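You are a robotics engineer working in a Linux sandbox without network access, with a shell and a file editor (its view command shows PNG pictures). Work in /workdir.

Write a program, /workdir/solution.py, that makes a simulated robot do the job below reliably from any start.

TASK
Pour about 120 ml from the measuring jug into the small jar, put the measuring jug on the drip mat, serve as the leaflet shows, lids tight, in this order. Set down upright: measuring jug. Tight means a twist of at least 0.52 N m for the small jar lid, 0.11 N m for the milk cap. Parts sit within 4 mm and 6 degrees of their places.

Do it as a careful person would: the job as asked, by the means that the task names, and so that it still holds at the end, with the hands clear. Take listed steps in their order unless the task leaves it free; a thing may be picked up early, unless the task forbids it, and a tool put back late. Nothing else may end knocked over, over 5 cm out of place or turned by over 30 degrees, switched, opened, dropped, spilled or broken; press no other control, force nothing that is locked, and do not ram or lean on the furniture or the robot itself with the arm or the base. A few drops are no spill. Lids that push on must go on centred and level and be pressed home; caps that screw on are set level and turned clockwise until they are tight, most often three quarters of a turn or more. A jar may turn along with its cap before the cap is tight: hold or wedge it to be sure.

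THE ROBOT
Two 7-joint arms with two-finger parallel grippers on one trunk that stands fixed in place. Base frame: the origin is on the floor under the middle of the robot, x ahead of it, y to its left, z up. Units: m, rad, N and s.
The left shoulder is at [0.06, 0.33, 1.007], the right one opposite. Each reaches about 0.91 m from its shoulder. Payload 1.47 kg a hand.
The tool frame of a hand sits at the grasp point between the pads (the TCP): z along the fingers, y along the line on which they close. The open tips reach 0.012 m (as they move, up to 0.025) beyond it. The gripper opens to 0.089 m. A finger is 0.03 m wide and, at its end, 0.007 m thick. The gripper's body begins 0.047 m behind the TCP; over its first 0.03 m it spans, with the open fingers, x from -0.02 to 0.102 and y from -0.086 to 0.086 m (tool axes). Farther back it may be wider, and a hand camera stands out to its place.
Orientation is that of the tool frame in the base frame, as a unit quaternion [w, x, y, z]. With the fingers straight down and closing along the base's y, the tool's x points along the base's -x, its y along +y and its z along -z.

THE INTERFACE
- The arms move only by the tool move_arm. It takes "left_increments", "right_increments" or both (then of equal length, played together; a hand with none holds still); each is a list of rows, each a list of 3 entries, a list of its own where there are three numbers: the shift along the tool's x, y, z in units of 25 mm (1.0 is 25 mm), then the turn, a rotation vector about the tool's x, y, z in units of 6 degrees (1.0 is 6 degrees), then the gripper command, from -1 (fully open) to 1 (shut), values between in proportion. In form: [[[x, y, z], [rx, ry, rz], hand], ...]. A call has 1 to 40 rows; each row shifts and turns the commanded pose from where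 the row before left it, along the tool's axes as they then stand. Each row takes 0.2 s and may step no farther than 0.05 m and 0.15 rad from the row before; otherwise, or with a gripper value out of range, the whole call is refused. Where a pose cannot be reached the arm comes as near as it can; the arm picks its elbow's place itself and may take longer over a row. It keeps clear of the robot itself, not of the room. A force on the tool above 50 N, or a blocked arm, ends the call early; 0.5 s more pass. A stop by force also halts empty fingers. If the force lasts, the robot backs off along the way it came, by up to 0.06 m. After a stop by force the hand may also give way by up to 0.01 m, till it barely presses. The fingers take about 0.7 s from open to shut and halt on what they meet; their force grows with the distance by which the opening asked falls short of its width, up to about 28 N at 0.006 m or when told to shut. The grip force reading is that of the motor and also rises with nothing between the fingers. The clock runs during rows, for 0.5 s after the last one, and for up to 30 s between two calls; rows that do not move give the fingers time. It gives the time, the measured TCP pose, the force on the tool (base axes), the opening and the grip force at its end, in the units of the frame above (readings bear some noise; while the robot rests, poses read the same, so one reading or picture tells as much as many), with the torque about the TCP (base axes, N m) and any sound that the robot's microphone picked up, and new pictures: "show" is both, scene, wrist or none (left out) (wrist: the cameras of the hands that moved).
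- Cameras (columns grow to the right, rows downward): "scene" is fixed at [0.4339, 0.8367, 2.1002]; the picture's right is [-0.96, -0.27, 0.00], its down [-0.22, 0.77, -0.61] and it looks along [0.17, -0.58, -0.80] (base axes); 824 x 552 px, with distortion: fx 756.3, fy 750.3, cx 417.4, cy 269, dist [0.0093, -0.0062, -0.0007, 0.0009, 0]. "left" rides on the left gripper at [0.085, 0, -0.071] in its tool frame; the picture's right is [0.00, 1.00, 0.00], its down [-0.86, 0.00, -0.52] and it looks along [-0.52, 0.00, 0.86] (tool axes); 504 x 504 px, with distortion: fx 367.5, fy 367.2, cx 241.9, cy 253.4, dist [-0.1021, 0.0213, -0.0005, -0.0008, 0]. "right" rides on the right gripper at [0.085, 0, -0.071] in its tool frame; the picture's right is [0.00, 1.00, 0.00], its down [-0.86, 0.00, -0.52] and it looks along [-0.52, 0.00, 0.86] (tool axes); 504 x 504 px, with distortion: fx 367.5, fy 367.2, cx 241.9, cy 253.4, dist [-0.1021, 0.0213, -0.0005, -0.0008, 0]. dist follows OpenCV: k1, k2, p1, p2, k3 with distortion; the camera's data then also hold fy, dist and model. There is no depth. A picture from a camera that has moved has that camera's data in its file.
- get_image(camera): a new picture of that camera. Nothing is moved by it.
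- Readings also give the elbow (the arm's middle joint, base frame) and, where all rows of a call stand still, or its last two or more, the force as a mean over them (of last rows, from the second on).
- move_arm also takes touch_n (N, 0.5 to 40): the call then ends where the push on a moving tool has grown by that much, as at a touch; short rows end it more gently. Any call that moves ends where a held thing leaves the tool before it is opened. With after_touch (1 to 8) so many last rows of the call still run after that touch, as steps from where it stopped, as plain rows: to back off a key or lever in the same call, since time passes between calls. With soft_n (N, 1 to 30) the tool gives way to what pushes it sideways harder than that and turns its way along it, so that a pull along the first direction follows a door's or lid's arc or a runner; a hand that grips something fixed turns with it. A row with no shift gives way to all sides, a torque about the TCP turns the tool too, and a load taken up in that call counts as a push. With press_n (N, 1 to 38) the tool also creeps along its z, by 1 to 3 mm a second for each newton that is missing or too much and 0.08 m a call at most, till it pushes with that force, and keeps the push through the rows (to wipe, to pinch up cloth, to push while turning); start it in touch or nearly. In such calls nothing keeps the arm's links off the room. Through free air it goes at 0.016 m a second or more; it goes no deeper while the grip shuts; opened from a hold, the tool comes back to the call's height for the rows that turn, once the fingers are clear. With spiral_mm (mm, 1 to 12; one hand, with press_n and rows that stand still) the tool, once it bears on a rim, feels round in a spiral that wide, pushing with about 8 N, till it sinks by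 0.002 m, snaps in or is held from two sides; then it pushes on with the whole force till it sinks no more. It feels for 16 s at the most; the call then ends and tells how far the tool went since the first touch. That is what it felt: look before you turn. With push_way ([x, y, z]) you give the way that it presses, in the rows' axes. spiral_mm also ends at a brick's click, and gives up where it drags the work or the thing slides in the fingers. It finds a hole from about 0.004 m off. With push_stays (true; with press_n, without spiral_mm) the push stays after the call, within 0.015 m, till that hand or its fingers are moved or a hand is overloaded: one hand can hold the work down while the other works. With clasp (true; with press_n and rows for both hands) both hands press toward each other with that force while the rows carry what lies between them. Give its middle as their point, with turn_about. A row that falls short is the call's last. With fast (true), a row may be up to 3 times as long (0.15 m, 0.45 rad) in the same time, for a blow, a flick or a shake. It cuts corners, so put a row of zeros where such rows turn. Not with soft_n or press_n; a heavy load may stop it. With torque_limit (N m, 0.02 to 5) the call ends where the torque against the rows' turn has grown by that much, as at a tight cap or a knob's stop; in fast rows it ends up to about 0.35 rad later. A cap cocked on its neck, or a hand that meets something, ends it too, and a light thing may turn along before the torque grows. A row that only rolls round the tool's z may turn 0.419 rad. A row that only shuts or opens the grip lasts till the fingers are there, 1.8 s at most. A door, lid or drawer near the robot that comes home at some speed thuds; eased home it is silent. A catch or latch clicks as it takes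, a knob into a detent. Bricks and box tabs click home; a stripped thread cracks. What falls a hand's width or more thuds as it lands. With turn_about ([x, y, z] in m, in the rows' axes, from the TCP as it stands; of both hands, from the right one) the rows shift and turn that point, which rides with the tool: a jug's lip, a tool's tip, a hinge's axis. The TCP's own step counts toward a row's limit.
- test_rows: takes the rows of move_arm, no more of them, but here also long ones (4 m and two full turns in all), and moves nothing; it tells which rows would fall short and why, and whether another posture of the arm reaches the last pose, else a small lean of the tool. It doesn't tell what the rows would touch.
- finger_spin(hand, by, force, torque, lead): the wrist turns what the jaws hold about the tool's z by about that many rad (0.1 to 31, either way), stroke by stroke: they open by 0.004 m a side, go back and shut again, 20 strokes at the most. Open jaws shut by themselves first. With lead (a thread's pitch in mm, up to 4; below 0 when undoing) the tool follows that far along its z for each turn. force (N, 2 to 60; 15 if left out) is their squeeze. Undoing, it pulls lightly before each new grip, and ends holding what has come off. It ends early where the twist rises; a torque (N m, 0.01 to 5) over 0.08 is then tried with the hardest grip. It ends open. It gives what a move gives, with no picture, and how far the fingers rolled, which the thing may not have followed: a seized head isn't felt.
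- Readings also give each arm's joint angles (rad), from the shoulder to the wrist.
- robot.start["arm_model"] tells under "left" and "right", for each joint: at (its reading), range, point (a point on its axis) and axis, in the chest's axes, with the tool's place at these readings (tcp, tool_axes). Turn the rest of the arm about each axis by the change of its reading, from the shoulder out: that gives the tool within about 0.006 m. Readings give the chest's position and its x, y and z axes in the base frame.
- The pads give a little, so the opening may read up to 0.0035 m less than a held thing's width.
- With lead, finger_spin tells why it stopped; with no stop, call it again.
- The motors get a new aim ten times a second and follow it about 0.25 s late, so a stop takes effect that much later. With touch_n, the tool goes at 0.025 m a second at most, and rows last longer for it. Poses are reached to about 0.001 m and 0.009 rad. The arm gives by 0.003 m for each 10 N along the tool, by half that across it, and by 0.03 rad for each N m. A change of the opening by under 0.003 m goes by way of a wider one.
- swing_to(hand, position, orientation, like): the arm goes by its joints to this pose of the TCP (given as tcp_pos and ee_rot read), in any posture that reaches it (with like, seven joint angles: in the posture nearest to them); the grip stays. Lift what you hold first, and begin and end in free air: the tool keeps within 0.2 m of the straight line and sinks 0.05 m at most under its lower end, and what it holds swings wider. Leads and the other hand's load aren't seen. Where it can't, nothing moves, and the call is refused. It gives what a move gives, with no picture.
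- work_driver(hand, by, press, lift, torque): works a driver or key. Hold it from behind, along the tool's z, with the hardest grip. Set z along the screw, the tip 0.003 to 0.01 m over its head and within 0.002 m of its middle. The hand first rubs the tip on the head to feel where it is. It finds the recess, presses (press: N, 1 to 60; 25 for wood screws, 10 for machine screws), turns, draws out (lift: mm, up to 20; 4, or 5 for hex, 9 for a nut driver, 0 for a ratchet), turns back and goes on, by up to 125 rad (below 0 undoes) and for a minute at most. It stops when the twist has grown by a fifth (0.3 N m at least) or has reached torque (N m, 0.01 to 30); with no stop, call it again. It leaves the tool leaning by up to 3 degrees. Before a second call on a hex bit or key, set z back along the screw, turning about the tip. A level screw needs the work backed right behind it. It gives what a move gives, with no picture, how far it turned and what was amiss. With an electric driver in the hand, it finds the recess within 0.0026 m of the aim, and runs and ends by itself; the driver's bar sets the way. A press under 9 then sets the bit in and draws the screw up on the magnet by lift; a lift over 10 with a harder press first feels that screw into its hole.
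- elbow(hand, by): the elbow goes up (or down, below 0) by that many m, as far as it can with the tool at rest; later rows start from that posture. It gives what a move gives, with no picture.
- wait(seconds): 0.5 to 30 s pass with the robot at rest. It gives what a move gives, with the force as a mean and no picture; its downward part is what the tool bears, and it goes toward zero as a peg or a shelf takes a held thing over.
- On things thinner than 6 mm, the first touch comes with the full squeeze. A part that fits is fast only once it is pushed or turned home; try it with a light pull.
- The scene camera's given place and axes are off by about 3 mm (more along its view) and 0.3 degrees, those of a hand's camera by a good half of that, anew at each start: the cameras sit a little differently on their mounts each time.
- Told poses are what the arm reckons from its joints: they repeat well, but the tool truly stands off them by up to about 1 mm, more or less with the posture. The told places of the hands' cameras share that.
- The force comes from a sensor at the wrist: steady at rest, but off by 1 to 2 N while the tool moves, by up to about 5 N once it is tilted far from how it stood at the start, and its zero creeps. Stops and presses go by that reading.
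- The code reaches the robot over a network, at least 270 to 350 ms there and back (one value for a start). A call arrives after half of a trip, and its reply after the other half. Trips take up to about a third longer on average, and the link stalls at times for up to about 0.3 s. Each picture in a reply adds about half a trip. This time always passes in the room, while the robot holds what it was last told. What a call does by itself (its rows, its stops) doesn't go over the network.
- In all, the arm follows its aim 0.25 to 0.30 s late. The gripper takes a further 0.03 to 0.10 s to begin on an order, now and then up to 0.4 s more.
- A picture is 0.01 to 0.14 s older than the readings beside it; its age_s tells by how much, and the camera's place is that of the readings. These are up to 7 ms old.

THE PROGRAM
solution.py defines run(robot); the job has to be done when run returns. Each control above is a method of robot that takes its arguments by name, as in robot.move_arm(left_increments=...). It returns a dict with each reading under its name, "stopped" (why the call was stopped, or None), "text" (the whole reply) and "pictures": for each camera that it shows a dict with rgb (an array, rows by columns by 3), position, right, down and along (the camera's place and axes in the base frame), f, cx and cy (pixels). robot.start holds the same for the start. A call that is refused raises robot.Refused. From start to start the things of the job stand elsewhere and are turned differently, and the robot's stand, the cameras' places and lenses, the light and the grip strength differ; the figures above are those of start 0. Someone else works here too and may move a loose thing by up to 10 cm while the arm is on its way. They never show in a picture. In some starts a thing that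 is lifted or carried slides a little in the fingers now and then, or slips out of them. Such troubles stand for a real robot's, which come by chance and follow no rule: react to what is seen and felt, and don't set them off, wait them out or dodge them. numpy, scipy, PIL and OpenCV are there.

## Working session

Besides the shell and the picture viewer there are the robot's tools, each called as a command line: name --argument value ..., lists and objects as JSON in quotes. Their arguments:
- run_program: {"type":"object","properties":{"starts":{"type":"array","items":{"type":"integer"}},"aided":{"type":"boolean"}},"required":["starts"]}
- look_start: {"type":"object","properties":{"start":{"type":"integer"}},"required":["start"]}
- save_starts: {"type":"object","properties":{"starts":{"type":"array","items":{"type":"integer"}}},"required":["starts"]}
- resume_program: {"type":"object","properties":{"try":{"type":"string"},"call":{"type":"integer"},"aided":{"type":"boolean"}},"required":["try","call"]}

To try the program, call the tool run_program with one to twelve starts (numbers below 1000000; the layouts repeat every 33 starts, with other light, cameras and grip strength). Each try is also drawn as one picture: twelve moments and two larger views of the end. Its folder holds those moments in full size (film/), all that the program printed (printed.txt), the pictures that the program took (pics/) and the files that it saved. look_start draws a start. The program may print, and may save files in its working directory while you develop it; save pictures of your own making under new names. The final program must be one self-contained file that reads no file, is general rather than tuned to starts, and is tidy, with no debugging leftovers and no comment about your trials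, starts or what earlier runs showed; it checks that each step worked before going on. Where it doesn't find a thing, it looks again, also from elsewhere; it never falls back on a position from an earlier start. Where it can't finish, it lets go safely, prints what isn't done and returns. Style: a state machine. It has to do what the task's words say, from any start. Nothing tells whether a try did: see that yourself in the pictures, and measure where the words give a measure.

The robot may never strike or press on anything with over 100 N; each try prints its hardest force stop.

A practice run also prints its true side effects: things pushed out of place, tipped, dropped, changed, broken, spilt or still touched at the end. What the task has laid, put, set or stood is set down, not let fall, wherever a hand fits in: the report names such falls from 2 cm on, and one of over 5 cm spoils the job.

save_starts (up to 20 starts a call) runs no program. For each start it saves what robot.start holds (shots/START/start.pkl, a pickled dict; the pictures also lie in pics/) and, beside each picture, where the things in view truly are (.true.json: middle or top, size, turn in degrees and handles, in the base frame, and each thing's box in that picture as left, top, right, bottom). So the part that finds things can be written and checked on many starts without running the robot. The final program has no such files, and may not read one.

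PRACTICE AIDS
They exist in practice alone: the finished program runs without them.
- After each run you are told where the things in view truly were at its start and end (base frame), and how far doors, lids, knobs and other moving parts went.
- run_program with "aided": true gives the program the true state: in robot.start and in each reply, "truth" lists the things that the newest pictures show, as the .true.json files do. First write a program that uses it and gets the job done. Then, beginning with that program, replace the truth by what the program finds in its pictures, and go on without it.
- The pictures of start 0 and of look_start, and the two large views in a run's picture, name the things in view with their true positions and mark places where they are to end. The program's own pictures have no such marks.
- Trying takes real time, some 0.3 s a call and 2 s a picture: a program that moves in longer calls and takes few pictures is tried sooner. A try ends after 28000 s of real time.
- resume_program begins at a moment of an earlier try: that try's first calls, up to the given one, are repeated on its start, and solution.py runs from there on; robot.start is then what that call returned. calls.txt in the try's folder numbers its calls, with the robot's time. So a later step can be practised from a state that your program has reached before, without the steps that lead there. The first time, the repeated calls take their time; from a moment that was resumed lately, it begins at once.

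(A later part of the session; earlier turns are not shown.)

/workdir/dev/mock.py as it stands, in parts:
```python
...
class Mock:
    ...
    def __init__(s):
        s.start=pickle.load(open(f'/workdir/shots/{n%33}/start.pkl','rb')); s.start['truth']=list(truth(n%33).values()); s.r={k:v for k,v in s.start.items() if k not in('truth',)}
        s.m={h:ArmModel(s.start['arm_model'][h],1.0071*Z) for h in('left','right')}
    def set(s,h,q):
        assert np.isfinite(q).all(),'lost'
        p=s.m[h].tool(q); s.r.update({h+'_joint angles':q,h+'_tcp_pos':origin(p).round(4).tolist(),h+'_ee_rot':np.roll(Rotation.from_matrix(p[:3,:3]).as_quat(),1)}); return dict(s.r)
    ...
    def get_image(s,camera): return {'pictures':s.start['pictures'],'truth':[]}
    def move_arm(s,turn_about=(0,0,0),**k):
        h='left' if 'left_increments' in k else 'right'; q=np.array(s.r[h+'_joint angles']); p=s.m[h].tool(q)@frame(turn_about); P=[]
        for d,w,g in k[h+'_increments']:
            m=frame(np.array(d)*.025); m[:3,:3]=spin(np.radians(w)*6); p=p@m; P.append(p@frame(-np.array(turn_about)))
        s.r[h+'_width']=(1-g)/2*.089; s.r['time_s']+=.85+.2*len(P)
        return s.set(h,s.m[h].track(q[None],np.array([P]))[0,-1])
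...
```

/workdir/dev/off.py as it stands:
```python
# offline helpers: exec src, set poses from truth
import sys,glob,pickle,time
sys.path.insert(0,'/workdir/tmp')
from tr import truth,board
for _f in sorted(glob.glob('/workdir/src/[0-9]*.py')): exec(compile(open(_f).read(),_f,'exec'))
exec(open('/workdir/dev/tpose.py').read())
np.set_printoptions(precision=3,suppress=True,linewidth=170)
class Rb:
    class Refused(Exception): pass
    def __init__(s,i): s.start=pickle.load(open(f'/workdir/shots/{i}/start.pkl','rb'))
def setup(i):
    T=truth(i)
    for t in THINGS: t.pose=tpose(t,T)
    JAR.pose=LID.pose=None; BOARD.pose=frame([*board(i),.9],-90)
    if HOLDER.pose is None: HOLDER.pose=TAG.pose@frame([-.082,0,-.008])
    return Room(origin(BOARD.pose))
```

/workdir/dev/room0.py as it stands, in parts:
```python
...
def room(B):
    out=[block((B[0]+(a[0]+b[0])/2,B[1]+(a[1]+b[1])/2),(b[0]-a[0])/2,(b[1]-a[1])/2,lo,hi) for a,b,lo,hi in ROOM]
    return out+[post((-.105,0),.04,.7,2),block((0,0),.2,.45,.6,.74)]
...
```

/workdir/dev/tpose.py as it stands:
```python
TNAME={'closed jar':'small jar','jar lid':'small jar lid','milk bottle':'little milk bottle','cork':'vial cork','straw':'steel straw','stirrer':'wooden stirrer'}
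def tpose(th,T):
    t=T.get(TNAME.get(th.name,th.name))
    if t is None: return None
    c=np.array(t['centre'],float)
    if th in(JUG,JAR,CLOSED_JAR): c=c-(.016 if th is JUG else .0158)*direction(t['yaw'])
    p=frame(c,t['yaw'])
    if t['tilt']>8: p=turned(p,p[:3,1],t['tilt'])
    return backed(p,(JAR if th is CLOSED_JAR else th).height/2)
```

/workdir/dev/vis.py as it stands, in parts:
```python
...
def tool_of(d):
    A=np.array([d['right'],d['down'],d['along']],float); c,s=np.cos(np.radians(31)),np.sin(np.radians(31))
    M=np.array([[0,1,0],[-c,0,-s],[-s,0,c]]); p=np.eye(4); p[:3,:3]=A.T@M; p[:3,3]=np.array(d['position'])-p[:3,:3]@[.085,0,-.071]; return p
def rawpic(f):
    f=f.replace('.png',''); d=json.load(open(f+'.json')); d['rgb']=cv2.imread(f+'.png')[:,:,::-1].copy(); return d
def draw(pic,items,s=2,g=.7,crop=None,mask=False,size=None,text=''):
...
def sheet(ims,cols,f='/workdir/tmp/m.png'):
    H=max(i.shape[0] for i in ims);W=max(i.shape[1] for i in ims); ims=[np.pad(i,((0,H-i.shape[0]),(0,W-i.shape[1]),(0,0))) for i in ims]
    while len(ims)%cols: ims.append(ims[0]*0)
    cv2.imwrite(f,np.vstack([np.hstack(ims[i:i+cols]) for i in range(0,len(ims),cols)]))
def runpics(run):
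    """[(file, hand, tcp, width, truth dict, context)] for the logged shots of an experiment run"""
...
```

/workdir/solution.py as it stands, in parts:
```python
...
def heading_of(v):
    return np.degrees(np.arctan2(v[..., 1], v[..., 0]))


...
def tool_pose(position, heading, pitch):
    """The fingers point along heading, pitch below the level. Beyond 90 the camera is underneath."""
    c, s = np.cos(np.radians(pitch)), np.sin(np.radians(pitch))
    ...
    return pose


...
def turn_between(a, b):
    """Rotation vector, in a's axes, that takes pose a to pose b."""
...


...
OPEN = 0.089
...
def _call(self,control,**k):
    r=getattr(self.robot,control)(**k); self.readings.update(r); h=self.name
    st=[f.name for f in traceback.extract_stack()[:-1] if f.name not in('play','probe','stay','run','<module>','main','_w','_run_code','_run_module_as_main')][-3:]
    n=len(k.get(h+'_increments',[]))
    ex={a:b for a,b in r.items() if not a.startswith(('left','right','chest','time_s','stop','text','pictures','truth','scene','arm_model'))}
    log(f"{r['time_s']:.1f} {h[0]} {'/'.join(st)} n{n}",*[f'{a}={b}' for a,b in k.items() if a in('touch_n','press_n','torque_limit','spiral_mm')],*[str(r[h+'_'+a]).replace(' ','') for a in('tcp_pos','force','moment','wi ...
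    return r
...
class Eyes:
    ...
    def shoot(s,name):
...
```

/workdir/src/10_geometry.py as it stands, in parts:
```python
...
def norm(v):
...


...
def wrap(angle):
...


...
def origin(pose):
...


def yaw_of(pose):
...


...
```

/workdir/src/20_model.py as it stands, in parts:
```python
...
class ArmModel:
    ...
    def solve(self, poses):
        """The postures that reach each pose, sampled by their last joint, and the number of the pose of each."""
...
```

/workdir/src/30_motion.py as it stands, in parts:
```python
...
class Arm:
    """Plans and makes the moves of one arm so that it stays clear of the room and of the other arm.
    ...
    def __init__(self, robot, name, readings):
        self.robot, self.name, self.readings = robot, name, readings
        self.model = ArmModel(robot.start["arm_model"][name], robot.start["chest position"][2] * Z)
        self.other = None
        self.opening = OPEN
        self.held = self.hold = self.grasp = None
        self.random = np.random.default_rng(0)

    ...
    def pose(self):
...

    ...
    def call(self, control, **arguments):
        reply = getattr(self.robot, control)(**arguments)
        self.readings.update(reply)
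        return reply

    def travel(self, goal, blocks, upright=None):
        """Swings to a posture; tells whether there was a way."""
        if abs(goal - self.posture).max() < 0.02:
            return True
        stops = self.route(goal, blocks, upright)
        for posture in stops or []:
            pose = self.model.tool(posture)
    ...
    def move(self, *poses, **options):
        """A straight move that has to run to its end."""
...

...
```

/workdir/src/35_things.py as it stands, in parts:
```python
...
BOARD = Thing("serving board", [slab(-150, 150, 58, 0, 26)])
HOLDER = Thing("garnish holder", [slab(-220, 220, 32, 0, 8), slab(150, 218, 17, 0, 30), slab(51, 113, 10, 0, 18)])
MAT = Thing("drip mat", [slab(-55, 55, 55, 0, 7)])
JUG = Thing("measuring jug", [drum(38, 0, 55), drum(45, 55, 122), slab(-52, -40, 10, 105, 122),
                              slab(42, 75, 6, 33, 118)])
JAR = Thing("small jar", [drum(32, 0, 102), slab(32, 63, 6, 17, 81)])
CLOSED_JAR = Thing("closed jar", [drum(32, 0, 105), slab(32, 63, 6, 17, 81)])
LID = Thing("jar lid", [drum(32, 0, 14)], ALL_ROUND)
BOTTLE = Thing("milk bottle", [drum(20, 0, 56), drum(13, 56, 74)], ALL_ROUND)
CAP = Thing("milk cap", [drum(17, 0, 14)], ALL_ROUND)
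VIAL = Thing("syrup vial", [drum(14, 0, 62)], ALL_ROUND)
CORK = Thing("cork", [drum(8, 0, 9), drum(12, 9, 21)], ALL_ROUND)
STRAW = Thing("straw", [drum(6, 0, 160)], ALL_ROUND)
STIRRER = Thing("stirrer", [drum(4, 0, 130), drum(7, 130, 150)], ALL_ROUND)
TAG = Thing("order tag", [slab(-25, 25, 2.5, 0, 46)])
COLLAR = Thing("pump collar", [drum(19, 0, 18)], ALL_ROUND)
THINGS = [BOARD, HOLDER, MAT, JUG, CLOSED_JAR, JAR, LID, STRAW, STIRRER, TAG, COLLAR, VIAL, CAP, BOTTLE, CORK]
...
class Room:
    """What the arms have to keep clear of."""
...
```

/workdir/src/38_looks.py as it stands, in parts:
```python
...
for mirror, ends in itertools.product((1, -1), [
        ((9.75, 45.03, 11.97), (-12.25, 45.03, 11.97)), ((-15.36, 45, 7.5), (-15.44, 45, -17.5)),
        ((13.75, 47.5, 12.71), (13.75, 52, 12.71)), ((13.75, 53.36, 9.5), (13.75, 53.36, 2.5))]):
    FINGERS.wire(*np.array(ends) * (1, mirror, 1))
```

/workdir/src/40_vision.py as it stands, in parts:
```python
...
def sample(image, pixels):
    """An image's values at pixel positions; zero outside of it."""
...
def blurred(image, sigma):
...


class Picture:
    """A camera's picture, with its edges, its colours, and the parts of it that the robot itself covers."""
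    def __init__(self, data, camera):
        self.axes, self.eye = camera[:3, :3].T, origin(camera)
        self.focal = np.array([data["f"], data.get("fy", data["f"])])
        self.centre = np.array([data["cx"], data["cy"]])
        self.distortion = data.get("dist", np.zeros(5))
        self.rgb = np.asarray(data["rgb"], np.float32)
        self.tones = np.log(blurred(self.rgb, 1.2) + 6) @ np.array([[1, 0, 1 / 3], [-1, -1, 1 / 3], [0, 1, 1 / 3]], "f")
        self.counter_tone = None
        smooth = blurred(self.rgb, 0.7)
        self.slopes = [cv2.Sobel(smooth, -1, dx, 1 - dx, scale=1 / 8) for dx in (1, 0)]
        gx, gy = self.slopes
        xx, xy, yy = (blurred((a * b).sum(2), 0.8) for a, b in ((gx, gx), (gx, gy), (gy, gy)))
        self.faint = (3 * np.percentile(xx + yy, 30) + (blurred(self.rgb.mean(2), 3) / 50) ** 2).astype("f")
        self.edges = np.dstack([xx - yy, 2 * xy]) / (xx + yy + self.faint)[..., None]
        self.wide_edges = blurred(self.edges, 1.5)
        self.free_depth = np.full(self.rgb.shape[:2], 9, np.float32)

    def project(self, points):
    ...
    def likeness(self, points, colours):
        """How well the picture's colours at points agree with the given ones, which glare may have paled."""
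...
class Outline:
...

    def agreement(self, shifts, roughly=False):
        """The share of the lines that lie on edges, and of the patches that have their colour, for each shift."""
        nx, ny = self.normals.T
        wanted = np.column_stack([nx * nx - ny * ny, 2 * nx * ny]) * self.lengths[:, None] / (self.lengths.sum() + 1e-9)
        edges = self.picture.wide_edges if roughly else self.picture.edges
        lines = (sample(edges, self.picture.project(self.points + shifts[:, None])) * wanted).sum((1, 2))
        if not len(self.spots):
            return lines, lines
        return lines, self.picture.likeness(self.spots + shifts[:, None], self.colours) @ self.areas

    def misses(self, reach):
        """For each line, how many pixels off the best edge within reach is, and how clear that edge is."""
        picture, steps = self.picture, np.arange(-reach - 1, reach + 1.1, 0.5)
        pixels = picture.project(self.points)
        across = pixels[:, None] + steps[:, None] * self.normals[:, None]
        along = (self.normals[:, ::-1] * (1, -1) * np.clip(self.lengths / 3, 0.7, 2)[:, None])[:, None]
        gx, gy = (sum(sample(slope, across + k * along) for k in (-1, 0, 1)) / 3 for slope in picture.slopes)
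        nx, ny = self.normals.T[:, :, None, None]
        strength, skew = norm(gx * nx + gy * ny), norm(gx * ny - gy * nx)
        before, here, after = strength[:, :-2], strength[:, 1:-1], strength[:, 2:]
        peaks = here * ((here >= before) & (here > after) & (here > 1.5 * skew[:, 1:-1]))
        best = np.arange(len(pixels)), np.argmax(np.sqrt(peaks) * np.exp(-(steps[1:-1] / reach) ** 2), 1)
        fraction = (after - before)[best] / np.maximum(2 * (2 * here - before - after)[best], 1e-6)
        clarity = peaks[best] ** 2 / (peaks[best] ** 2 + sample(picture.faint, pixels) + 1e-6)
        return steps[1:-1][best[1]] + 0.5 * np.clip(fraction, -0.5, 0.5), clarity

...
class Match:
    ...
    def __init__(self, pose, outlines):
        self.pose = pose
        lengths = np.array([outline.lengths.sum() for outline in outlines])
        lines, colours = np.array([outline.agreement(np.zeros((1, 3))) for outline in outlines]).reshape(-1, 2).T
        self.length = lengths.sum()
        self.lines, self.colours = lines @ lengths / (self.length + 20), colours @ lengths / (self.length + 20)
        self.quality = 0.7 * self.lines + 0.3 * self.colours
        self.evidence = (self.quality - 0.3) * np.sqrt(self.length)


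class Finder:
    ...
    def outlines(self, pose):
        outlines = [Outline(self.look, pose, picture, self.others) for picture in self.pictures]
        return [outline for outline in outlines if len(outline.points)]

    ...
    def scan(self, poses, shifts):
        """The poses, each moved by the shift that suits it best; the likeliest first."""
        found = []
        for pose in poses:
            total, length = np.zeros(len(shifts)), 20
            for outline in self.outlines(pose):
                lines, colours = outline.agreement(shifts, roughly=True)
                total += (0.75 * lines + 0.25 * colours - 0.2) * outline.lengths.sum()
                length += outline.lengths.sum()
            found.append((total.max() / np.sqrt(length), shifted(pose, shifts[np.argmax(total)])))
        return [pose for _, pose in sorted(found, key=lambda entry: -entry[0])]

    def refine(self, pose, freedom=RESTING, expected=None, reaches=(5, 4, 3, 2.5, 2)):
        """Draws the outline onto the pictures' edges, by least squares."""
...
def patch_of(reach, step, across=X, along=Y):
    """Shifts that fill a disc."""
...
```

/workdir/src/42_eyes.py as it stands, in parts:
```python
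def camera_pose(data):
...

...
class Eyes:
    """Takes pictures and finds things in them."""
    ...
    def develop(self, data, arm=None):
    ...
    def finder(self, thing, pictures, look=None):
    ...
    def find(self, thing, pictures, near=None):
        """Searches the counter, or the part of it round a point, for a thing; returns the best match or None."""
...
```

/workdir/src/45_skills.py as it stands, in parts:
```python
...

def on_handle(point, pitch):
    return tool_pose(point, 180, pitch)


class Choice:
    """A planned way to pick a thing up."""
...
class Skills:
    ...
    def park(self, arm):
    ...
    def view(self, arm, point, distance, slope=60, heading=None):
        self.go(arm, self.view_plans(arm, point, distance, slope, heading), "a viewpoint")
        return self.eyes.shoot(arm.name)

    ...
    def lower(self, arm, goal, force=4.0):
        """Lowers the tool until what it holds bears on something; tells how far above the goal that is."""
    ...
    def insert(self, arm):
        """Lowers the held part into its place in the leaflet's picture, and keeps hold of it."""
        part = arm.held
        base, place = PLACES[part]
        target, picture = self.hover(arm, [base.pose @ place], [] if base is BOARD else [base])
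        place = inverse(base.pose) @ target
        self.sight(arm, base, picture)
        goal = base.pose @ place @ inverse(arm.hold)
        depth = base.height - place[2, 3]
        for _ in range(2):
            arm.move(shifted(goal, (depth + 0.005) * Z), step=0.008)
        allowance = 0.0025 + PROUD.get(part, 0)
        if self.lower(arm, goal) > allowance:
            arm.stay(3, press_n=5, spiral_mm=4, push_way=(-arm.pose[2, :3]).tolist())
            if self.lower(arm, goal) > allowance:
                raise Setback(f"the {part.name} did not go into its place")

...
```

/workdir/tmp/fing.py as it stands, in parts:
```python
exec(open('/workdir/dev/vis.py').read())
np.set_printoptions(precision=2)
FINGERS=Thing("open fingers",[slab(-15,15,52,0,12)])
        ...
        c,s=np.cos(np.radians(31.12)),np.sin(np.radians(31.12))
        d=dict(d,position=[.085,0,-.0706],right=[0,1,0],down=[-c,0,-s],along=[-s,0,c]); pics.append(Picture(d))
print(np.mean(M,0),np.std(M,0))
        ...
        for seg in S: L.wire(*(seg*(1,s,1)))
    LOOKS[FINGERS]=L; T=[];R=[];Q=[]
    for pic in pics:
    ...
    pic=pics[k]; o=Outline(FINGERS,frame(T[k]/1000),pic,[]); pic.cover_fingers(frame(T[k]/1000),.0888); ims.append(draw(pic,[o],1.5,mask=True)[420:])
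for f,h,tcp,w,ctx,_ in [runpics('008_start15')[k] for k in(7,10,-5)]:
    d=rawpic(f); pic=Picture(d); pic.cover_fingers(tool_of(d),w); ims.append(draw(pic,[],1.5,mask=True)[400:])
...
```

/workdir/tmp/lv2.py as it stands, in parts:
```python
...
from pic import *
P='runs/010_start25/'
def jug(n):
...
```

View /workdir/tmp/m.png

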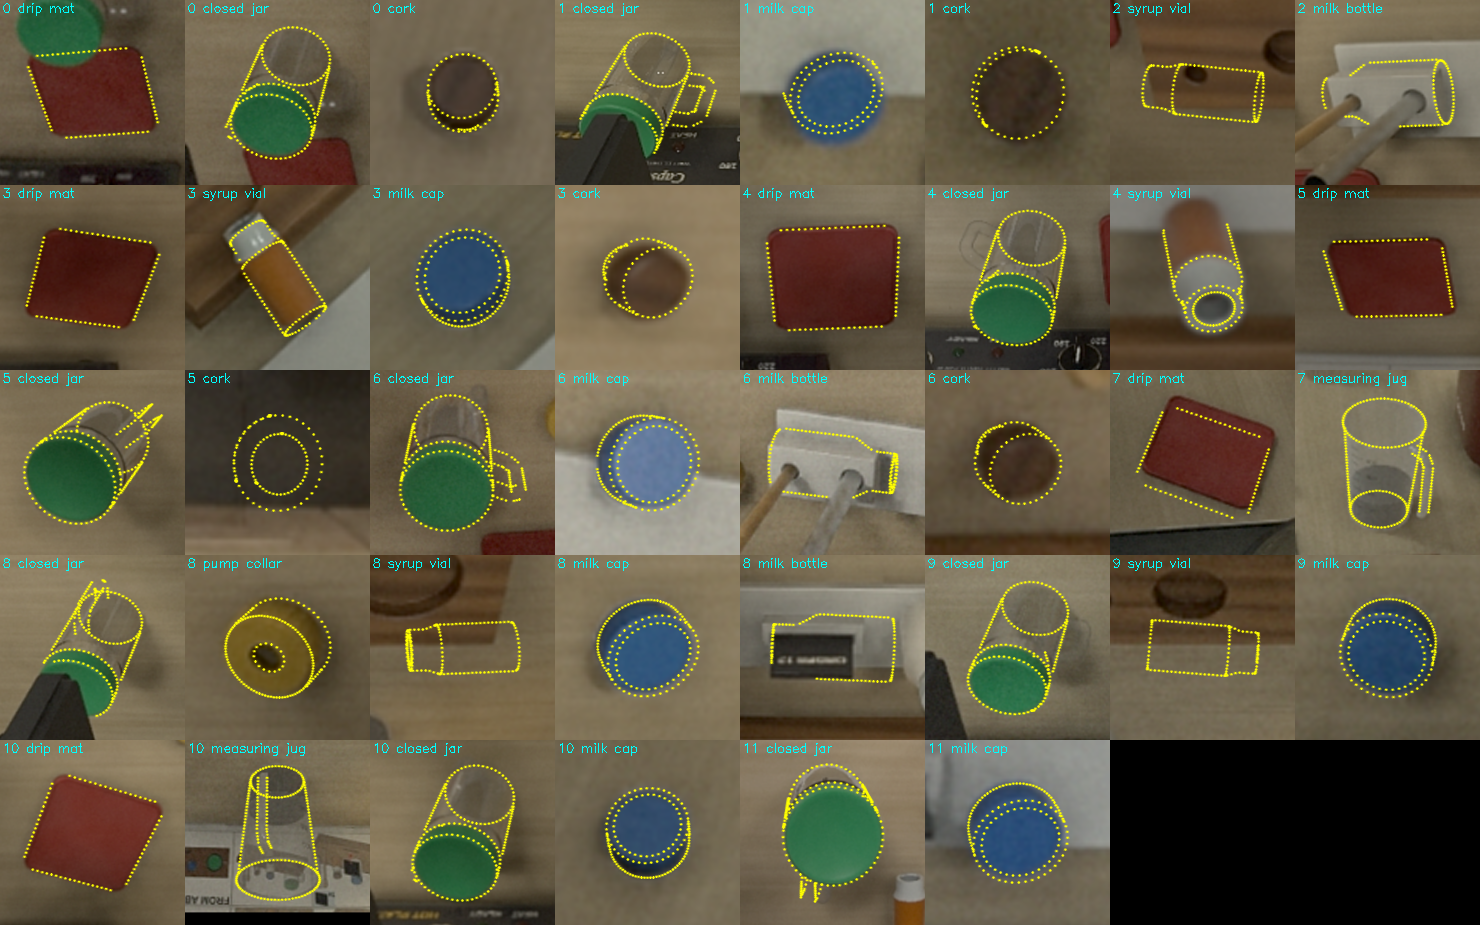

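```bash
cd /workdir && python3 - <<'EOF'
s=open('src/40_vision.py').read()
s=s.replace('np.array([data["cx"], data["cy"]])','np.array([data["cx"], data["cy"]]) - 0.5')
s=s.replace('''        self.edges = np.dstack([xx - yy, 2 * xy]) / (xx + yy + self.faint)[..., None]
        self.wide_edges = blurred(self.edges, 1.5)
''','''        self.edges = blurred(np.dstack([xx - yy, 2 * xy]) / (xx + yy + self.faint)[..., None], 1.2)
''')
a=s.index('    def agreement'); b=s.index('    def misses')
s=s[:a]+'''    def on_edges(self, shifts):
        """The share of the lines that run near edges, for each shift of the thing."""
        nx, ny = self.normals.T
        wanted = np.column_stack([nx * nx - ny * ny, 2 * nx * ny]) * self.lengths[:, None] / (self.lengths.sum() + 1e-9)
        return (sample(self.picture.edges, self.picture.project(self.points + shifts[:, None])) * wanted).sum((1, 2))

    def in_colour(self, shifts=np.zeros(3)):
        """The share of the patches that have their colour, for each shift of the thing."""
        if not len(self.spots):
            return 0.5
        return self.picture.likeness(self.spots + shifts[..., None, :], self.colours) @ self.areas

    def closeness(self):
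        """The share of the lines that lie right on edges, once a small error of the camera's aim is allowed for."""
        misses, clarity = self.misses(2.5)
        weighted = self.normals.T * clarity * self.lengths
        aim = np.linalg.solve(weighted @ self.normals + 0.1 * self.lengths.sum() * np.eye(2), weighted @ misses)
        return np.average(clarity * np.exp(-((misses - self.normals @ aim) / 1.5) ** 2), weights=self.lengths)

'''+s[b:]
s=s.replace("np.array([outline.agreement(np.zeros((1, 3))) for outline in outlines])","np.array([(outline.closeness(), outline.in_colour()) for outline in outlines])")
s=s.replace('''                lines, colours = outline.agreement(shifts, roughly=True)
                total += (0.75 * lines + 0.25 * colours - 0.2) * outline.lengths.sum()
''','''                merit = 0.75 * outline.on_edges(shifts) + 0.25 * outline.in_colour(shifts) - 0.2
                total += merit * outline.lengths.sum()
''').replace("if len(outline.points)]","if outline.lengths.sum() > 1]")
open('src/40_vision.py','w').write(s)
s=open('tmp/fing.py').read()
s=s.replace("pics.append(Picture(d))","pics.append(Picture(d,camera_pose(d)))").replace("LOOKS[FINGERS]=L","FINGERS=L")
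s=s[:s.index('ims=[]')]+'print(S+T.mean(0)*(1,0,1))\n'
open('tmp/fing.py','w').write(s)
EOF
python3 tmp/fing.py | tail -12 | tr -d '\n'; cat >> dev/vis.py <<'EOF'
class FakeArm:
    def __init__(s,name): s.name=name; s.held=None
    def outline(s): return np.array([[0,0,-5.]]),np.array([.01])
def replay(run):
    """pictures of an old experiment run, developed; yields (file,arm,picture,ctx,truth)"""
    i=int(run.split('start')[1]); setup(i%33); r=Rb(i%33); A={h:FakeArm(h) for h in('left','right')}
    for h,a in A.items():
        d=rawpic(f'/workdir/runs/008_start{i}/pics/000_{h}'); r.start['pictures'][h]=d; a.pose=tool_of(d); a.width=.0888
    e=Eyes(r,list(A.values())); e.room=Room(origin(BOARD.pose)); TT={}
    for h,a in A.items(): e.develop(r.start['pictures'][h],a)
    for f,h,tcp,w,ctx,T in runpics(run):
        a=A[h]; d=rawpic(f); a.pose=tool_of(d); a.width=w; TT.update(T)
        for t in THINGS:
            if t is not BOARD and tpose(t,TT) is not None: t.pose=tpose(t,TT)
        if JAR.pose is not None and LID.pose is not None and norm(origin(LID.pose)-origin(JAR.pose)-.091*Z)<.0025: JAR.pose=LID.pose=None
        else: CLOSED_JAR.pose=None
        yield f,e,a,e.develop(d,a),ctx,T
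EOF
sed -i 's/np.radians(31))/np.radians(31.12))/g; s/@\[.085,0,-.071\]/@[.085,0,-.0706]/' dev/vis.py
cat > tmp/close.py <<'EOF'
exec(open('/workdir/dev/vis.py').read())
ims=[]
W={'008_start15':{24:[BOTTLE],32:[BOTTLE,BOARD],44:[CAP,COLLAR],53:[BOTTLE,CAP],124:[VIAL],131:[VIAL,BOARD],144:[CORK],151:[CORK,VIAL],175:[STRAW,HOLDER],182:[STRAW],192:[STIRRER,MAT],198:[STIRRER],208:[TAG,HOLDER],223:[TAG]},
   '010_start25':{49:[CLOSED_JAR],116:[JUG],127:[JAR],184:[JUG],194:[JAR],202:[JAR],213:[LID],220:[JAR,LID],251:[CLOSED_JAR]}}
for run,w in W.items():
    for f,e,a,pic,ctx,T in replay(run):
        n=int(f.split('/')[-1][:3])
        for t in w.get(n,[]):
            if len(sys.argv)>1 and t not in eval(sys.argv[1]): continue
            F=e.finder(t,[pic]); m=F.refine(F.scan([t.pose],patch_of(.004,.001))[0]); err=(origin(m.pose)-origin(t.pose))*1000
            print(n,t.name,err.round(1),f'{wrap(yaw_of(m.pose)-yaw_of(t.pose)):.1f} q {m.lines:.2f} {m.colours:.2f}',end=' | ')
            ims.append(draw(pic,F.outlines(m.pose),crop=True,size=int(sys.argv[2]),text=f'{n} {t.name}',g=.6))
sheet(ims,1500//int(sys.argv[2]))
EOF
python3 tmp/close.py "[BOTTLE,CAP,VIAL,CORK,COLLAR,STRAW,STIRRER,TAG,LID]" 300
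```

```text
[  85.06    0.06  -70.4  -517.02   -0.04  855.98  367.5   241.9   253.4    88.79] [0.59 0.61 0.28 0.82 1.01 0.48 0.   0.   0.   0.07]T [-1.38  0.21  0.33] [1.47 1.12 1.85] [4.89 3.08 4.82] Q [0.46 0.59 0.67] 66 0.526577771199020424 milk bottle [ 0.2 -1.1 -0.3] -0.2 q 0.64 0.24 | 32 milk bottle [ 0. -1. -1.] -0.9 q 0.60 0.02 | 44 milk cap [-1.9 -1.  -0.2] 0.5 q 0.48 0.81 | 44 pump collar [-2.1 -0.5 -0.2] -2.1 q 0.40 0.96 | 53 milk bottle [-1.1 -1.1 -0.2] -0.1 q 0.66 0.86 | 53 milk cap [-0.5 -1.4 -0.1] -8.1 q 0.36 0.48 | 124 syrup vial [0.7 0.1 0.1] -1.8 q 0.72 0.53 | 131 syrup vial [ 0.9 -0.6 -0.1] 0.6 q 0.66 0.15 | 144 cork [ 1.5 -0.1 -0. ] -0.0 q 0.66 0.63 | 151 cork [ 1.1 -0.  -0.2] 0.5 q 0.52 0.18 | 151 syrup vial [2.  0.2 0. ] -2.4 q 0.70 0.24 | 175 straw [ 0.7  0.1 -0. ] 0.0 q 0.78 0.47 | 182 straw [ 1.5 -0.3 -0.1] -0.2 q 0.75 0.12 | 192 stirrer [ 4.4  2.3 -0. ] 0.0 q 0.43 0.45 | 198 stirrer [ 3.   0.2 -0. ] -0.0 q 0.48 0.23 | 208 order tag [ 0.6  0.9 -0. ] 0.1 q 0.78 0.60 | 223 order tag [-0.2  0.3 -0. ] 1.2 q 0.75 0.62 | 213 jar lid [-0.8 -0.3 -0.6] 0.1 q 0.44 0.86 | 220 jar lid [ 0.5  0.3 -0.6] 0.5 q 0.53 0.36 | /workdir/tmp/fing.py:26: RuntimeWarning: All-NaN slice encountered
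  T=np.array(T); R=np.array(R); r=np.nanmedian(R,0); print('T',T.mean(0),T.std(0),abs(T).max(0),'Q',np.percentile(Q,[0,10,50]),len(R),np.nanstd(R)); P=L.lines[:,:3]*1000; n=len(P)//2; k=0
/workdir/src/38_looks.py:15: RuntimeWarning: invalid value encountered in cast
  counts = np.ceil(norm(np.diff(corners, axis=0)) / step).astype(int)
Traceback (most recent call last):
  File "/workdir/tmp/fing.py", line 19, in <module>
    for seg in S: L.wire(*(seg*(1,s,1)))
                  ~~~~~~^^^^^^^^^^^^^^^^
  File "/workdir/src/38_looks.py", line 49, in wire
    return self.add_lines(*pieces(corners, self.step), radius, 0.0)
                           ~~~~~~^^^^^^^^^^^^^^^^^^^^
  File "/workdir/src/38_looks.py", line 16, in pieces
    stops = np.concatenate([np.linspace(a, b, count, endpoint=False)
                            ~~~~~~~~~~~^^^^^^^^^^^^^^^^^^^^^^^^^^^^^
ValueError: Number of samples, -9223372036854775808, must be non-negative.
```

View /workdir/tmp/m.png

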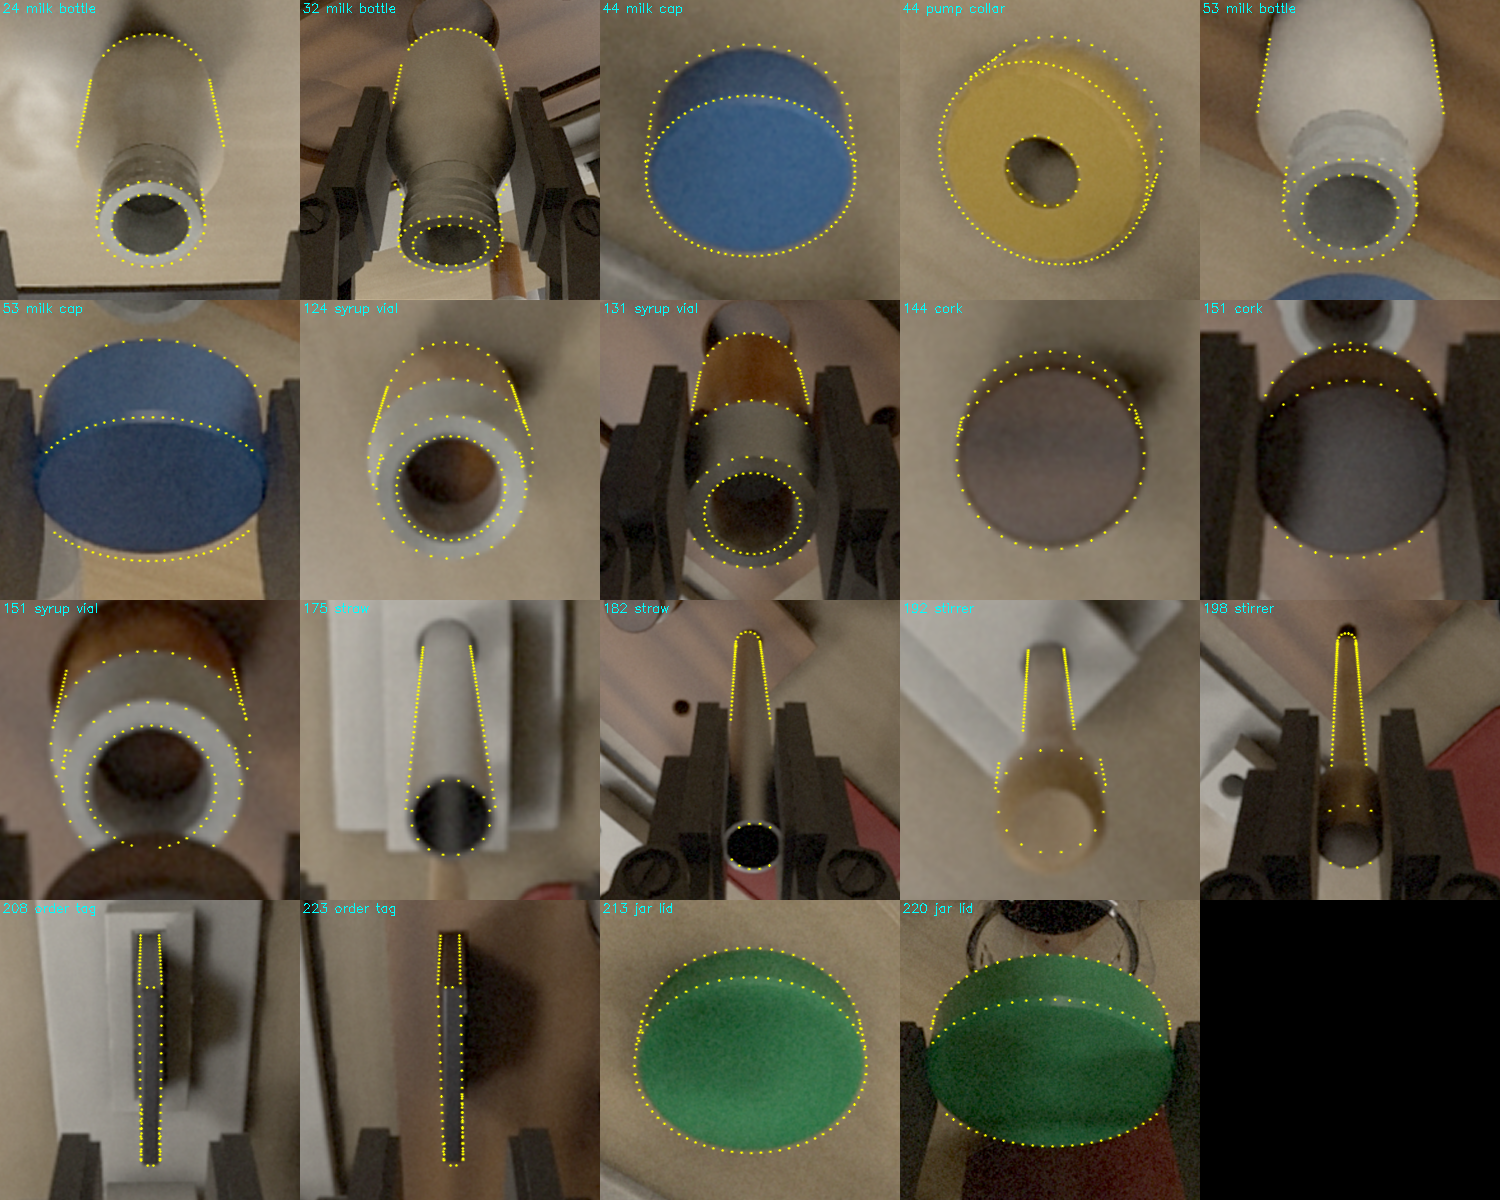

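```bash
cd /workdir && df -h . | tail -1; sed -i 's/r=np.nanmedian(R,0)/r=np.nan_to_num(np.nanmedian(R,0))/' tmp/fing.py; python3 -W ignore tmp/fing.py | tail -12 | tr -d '\n'; python3 - <<'EOF'
s=open('/workdir/src/30_motion.py').read()
s=s.replace('''        self.readings.update(reply)
        return reply
''','''        self.readings.update(reply)
        self.settled = norm(origin(self.pose) - origin(before)) < 0.0015 and norm(turn_between(before, self.pose)) < 0.01
        return reply

    def settle(self):
        """Lets the arm come to rest after a move."""
        if not self.settled:
            self.call("wait", seconds=0.5)
''').replace('''        reply = getattr(self.robot, control)(**arguments)
''','''        before = self.pose
        reply = getattr(self.robot, control)(**arguments)
''').replace("        self.opening = OPEN\n","        self.opening, self.settled = OPEN, True\n")
open('/workdir/src/30_motion.py','w').write(s)
s=open('/workdir/src/45_skills.py').read()
s=s.replace('shoot(arm.name)','shoot(arm)').replace('''def on_handle(point, pitch):
    return tool_pose(point, 180, pitch)


''','')
open('/workdir/src/45_skills.py','w').write(s)
EOF
cat > dev/log.py <<'EOF'

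import os,json,time,traceback,pickle
np.set_printoptions(precision=4,suppress=True,linewidth=170)
def startno(): return int(os.getcwd().split('start')[-1].split('_')[0])
_LOG=open('log.txt','w',buffering=1); _T0=time.time(); _N=[0,0]; _TR={}; _NEW=set()
def log(*a): print(*a,file=_LOG)
def _ctx(n=3): return '/'.join([f.name for f in traceback.extract_stack()[:-2] if f.name not in('play','probe','stay','run','<module>','main','_w','_run_code','_run_module_as_main','call','_call','_shoot')][-n:])
_call0=Arm.call
def _call(self,control,**k):
    _N[0]+=1
    try: r=_call0(self,control,**k)
    except self.robot.Refused as e: log('REFUSED',control,str(e)[:200]); raise
    h=self.name; n=len(k.get(h+'_increments',[]))
    ex={a:b for a,b in r.items() if not a.startswith(('left','right','chest','time_s','stop','text','pictures','truth','scene','arm_model'))}
    log(f"#{_N[0]} {r['time_s']:.1f} {h[0]} {_ctx()} n{n}",*[f'{a}={b:.3g}' for a,b in k.items() if a in('touch_n','press_n','torque_limit','spiral_mm')],*[str(r[h+'_'+a]).replace(' ','') for a in('tcp_pos','force','moment','width','grasp_force')],f"y{yaw_of(self.pose):.1f}",(r['stopped'] or '').split(': ',1)[-1][:60],ex or '',*[l for l in r['text'].split('\n') if any(w in l.lower() for w in('sound','click','thud','crack','heard','microph'))])
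    return r
Arm.call=_call
def _shoot(s,arm=None):
    name=arm.name if arm else 'scene'
    if arm: arm.settle()
    r=s.robot.get_image(camera=name); _N[0]+=1; _N[1]+=1; T={t['name']:t for t in r.get('truth',[])}; _TR.update(T); _NEW.clear(); _NEW.update(T)
    d=r['pictures'][name]; os.makedirs('rec',exist_ok=True)
    pickle.dump(dict(cam=name,data={k:v for k,v in d.items() if k!='rgb'},truth=T,ctx=_ctx(4),readings={k:v for k,v in s.arms[0].readings.items() if k.startswith(('left','right'))},
        poses={t.name:t.pose for t in THINGS},held={a.name:a.held and (a.held.name,a.hold) for a in s.arms}),open(f'rec/{_N[1]:03d}.pkl','wb'))
    log('PIC',_N[1],name,_ctx(),[k for k in r if k not in('pictures','truth','text')][:4] if _N[1]==1 else '')
    return s.develop(d,arm)
Eyes.shoot=_shoot
def savestart(robot):
    os.makedirs('rec',exist_ok=True); pickle.dump(dict(robot.start),open('rec/start.pkl','wb')); _TR.update({t['name']:t for t in robot.start.get('truth',[])})
EOF
cat > dev/exp4.py <<'EOF'

class Exp(Job):
    def survey(s):
        e=s.eyes; P=s.robot.start['pictures']; pics=[e.develop(P['scene']),e.develop(P['left'],s.left),e.develop(P['right'],s.right)]
        BOARD.pose=e.find(BOARD,pics).pose; e.room=s.room=Room(origin(BOARD.pose))
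        def upd():
            for t in THINGS:
                if t not in(BOARD,JAR,LID): t.pose=tpose(t,_TR)
        upd(); s.park(s.right)
        for arm,V in((s.left,[(.15,.08),(-.14,0),(-.15,.27)]),(s.right,[(.14,-.1),(-.15,-.1),(-.14,-.37)])):
            for v in V: s.view(arm,s.room.centre+[*v,0],.36,58)
            upd()
            todo=[(t,.2,50) for t in(BOTTLE,VIAL,CAP,CORK) if t.pose is not None and not t.upright and (t.pose[1,3]>0)==(arm is s.left)]+[(CLOSED_JAR,.25,45)]*(arm is s.right)
            for t,d,sl in todo:
                h=heading_of(t.middle-arm.model.shoulder)
                for dh in(-35,35):
                    try: s.view(arm,t.middle,d,sl,h+dh)
                    except Setback as x: log(x)
            if arm is s.left: s.park(arm)
def run(robot):
    savestart(robot); Exp(robot).run(); log('real',time.time()-_T0,'cpu',time.process_time())
EOF
cat src/[0-9]*.py dev/log.py dev/tpose.py dev/exp4.py > solution.py; time python3 dev/mock.py 6 && tail -3 tmp/mock_start6/log.txt
```

```text
/dev/vda        252G  1.8G   80G   3% /
  [ 15.    53.36   2.  ]]] mean shift [-1.34  0.23  0.33] [-1.31  0.13  0.09] [-1.37  0.32  0.58][[[  9.66  45.01  11.83]  [-12.34  45.04  11.83]] [[-15.46  45.     7.33]  [-15.51  45.   -17.67]] [[ 13.66  47.5   12.61]  [ 13.66  50.    12.61]] [[ 13.66  53.37   9.33]  [ 13.66  53.36   2.33]]]#44 45.1 r survey/view/settle n0 [0.4366,-0.2147,1.0809] [0.0,0.0,0.0] [0.0,0.0,0.0] 0.0887 0.0 y-120.0  
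PIC 14 right survey/view 
real 4.466913223266602 cpu 3.812435286
real	0m5.061s
user	0m3.522s
sys	0m0.379s
```

```bash
cd /workdir && python3 - <<'EOF'
s=open('src/38_looks.py').read()
s=s.replace("((9.75, 45.03, 11.97), (-12.25, 45.03, 11.97)), ((-15.36, 45, 7.5), (-15.44, 45, -17.5))","((9.7, 45, 11.8), (-12.3, 45, 11.8)), ((-15.5, 45, 7.3), (-15.5, 45, -17.7))")
s=s.replace("((13.75, 47.5, 12.71), (13.75, 52, 12.71)), ((13.75, 53.36, 9.5), (13.75, 53.36, 2.5))","((13.7, 47.5, 12.6), (13.7, 52, 12.6)), ((13.7, 53.35, 9.3), (13.7, 53.35, 2.3))")
open('src/38_looks.py','w').write(s)
EOF
cat src/[0-9]*.py dev/log.py dev/tpose.py dev/exp4.py > solution.py
```

```text
(no output)
```

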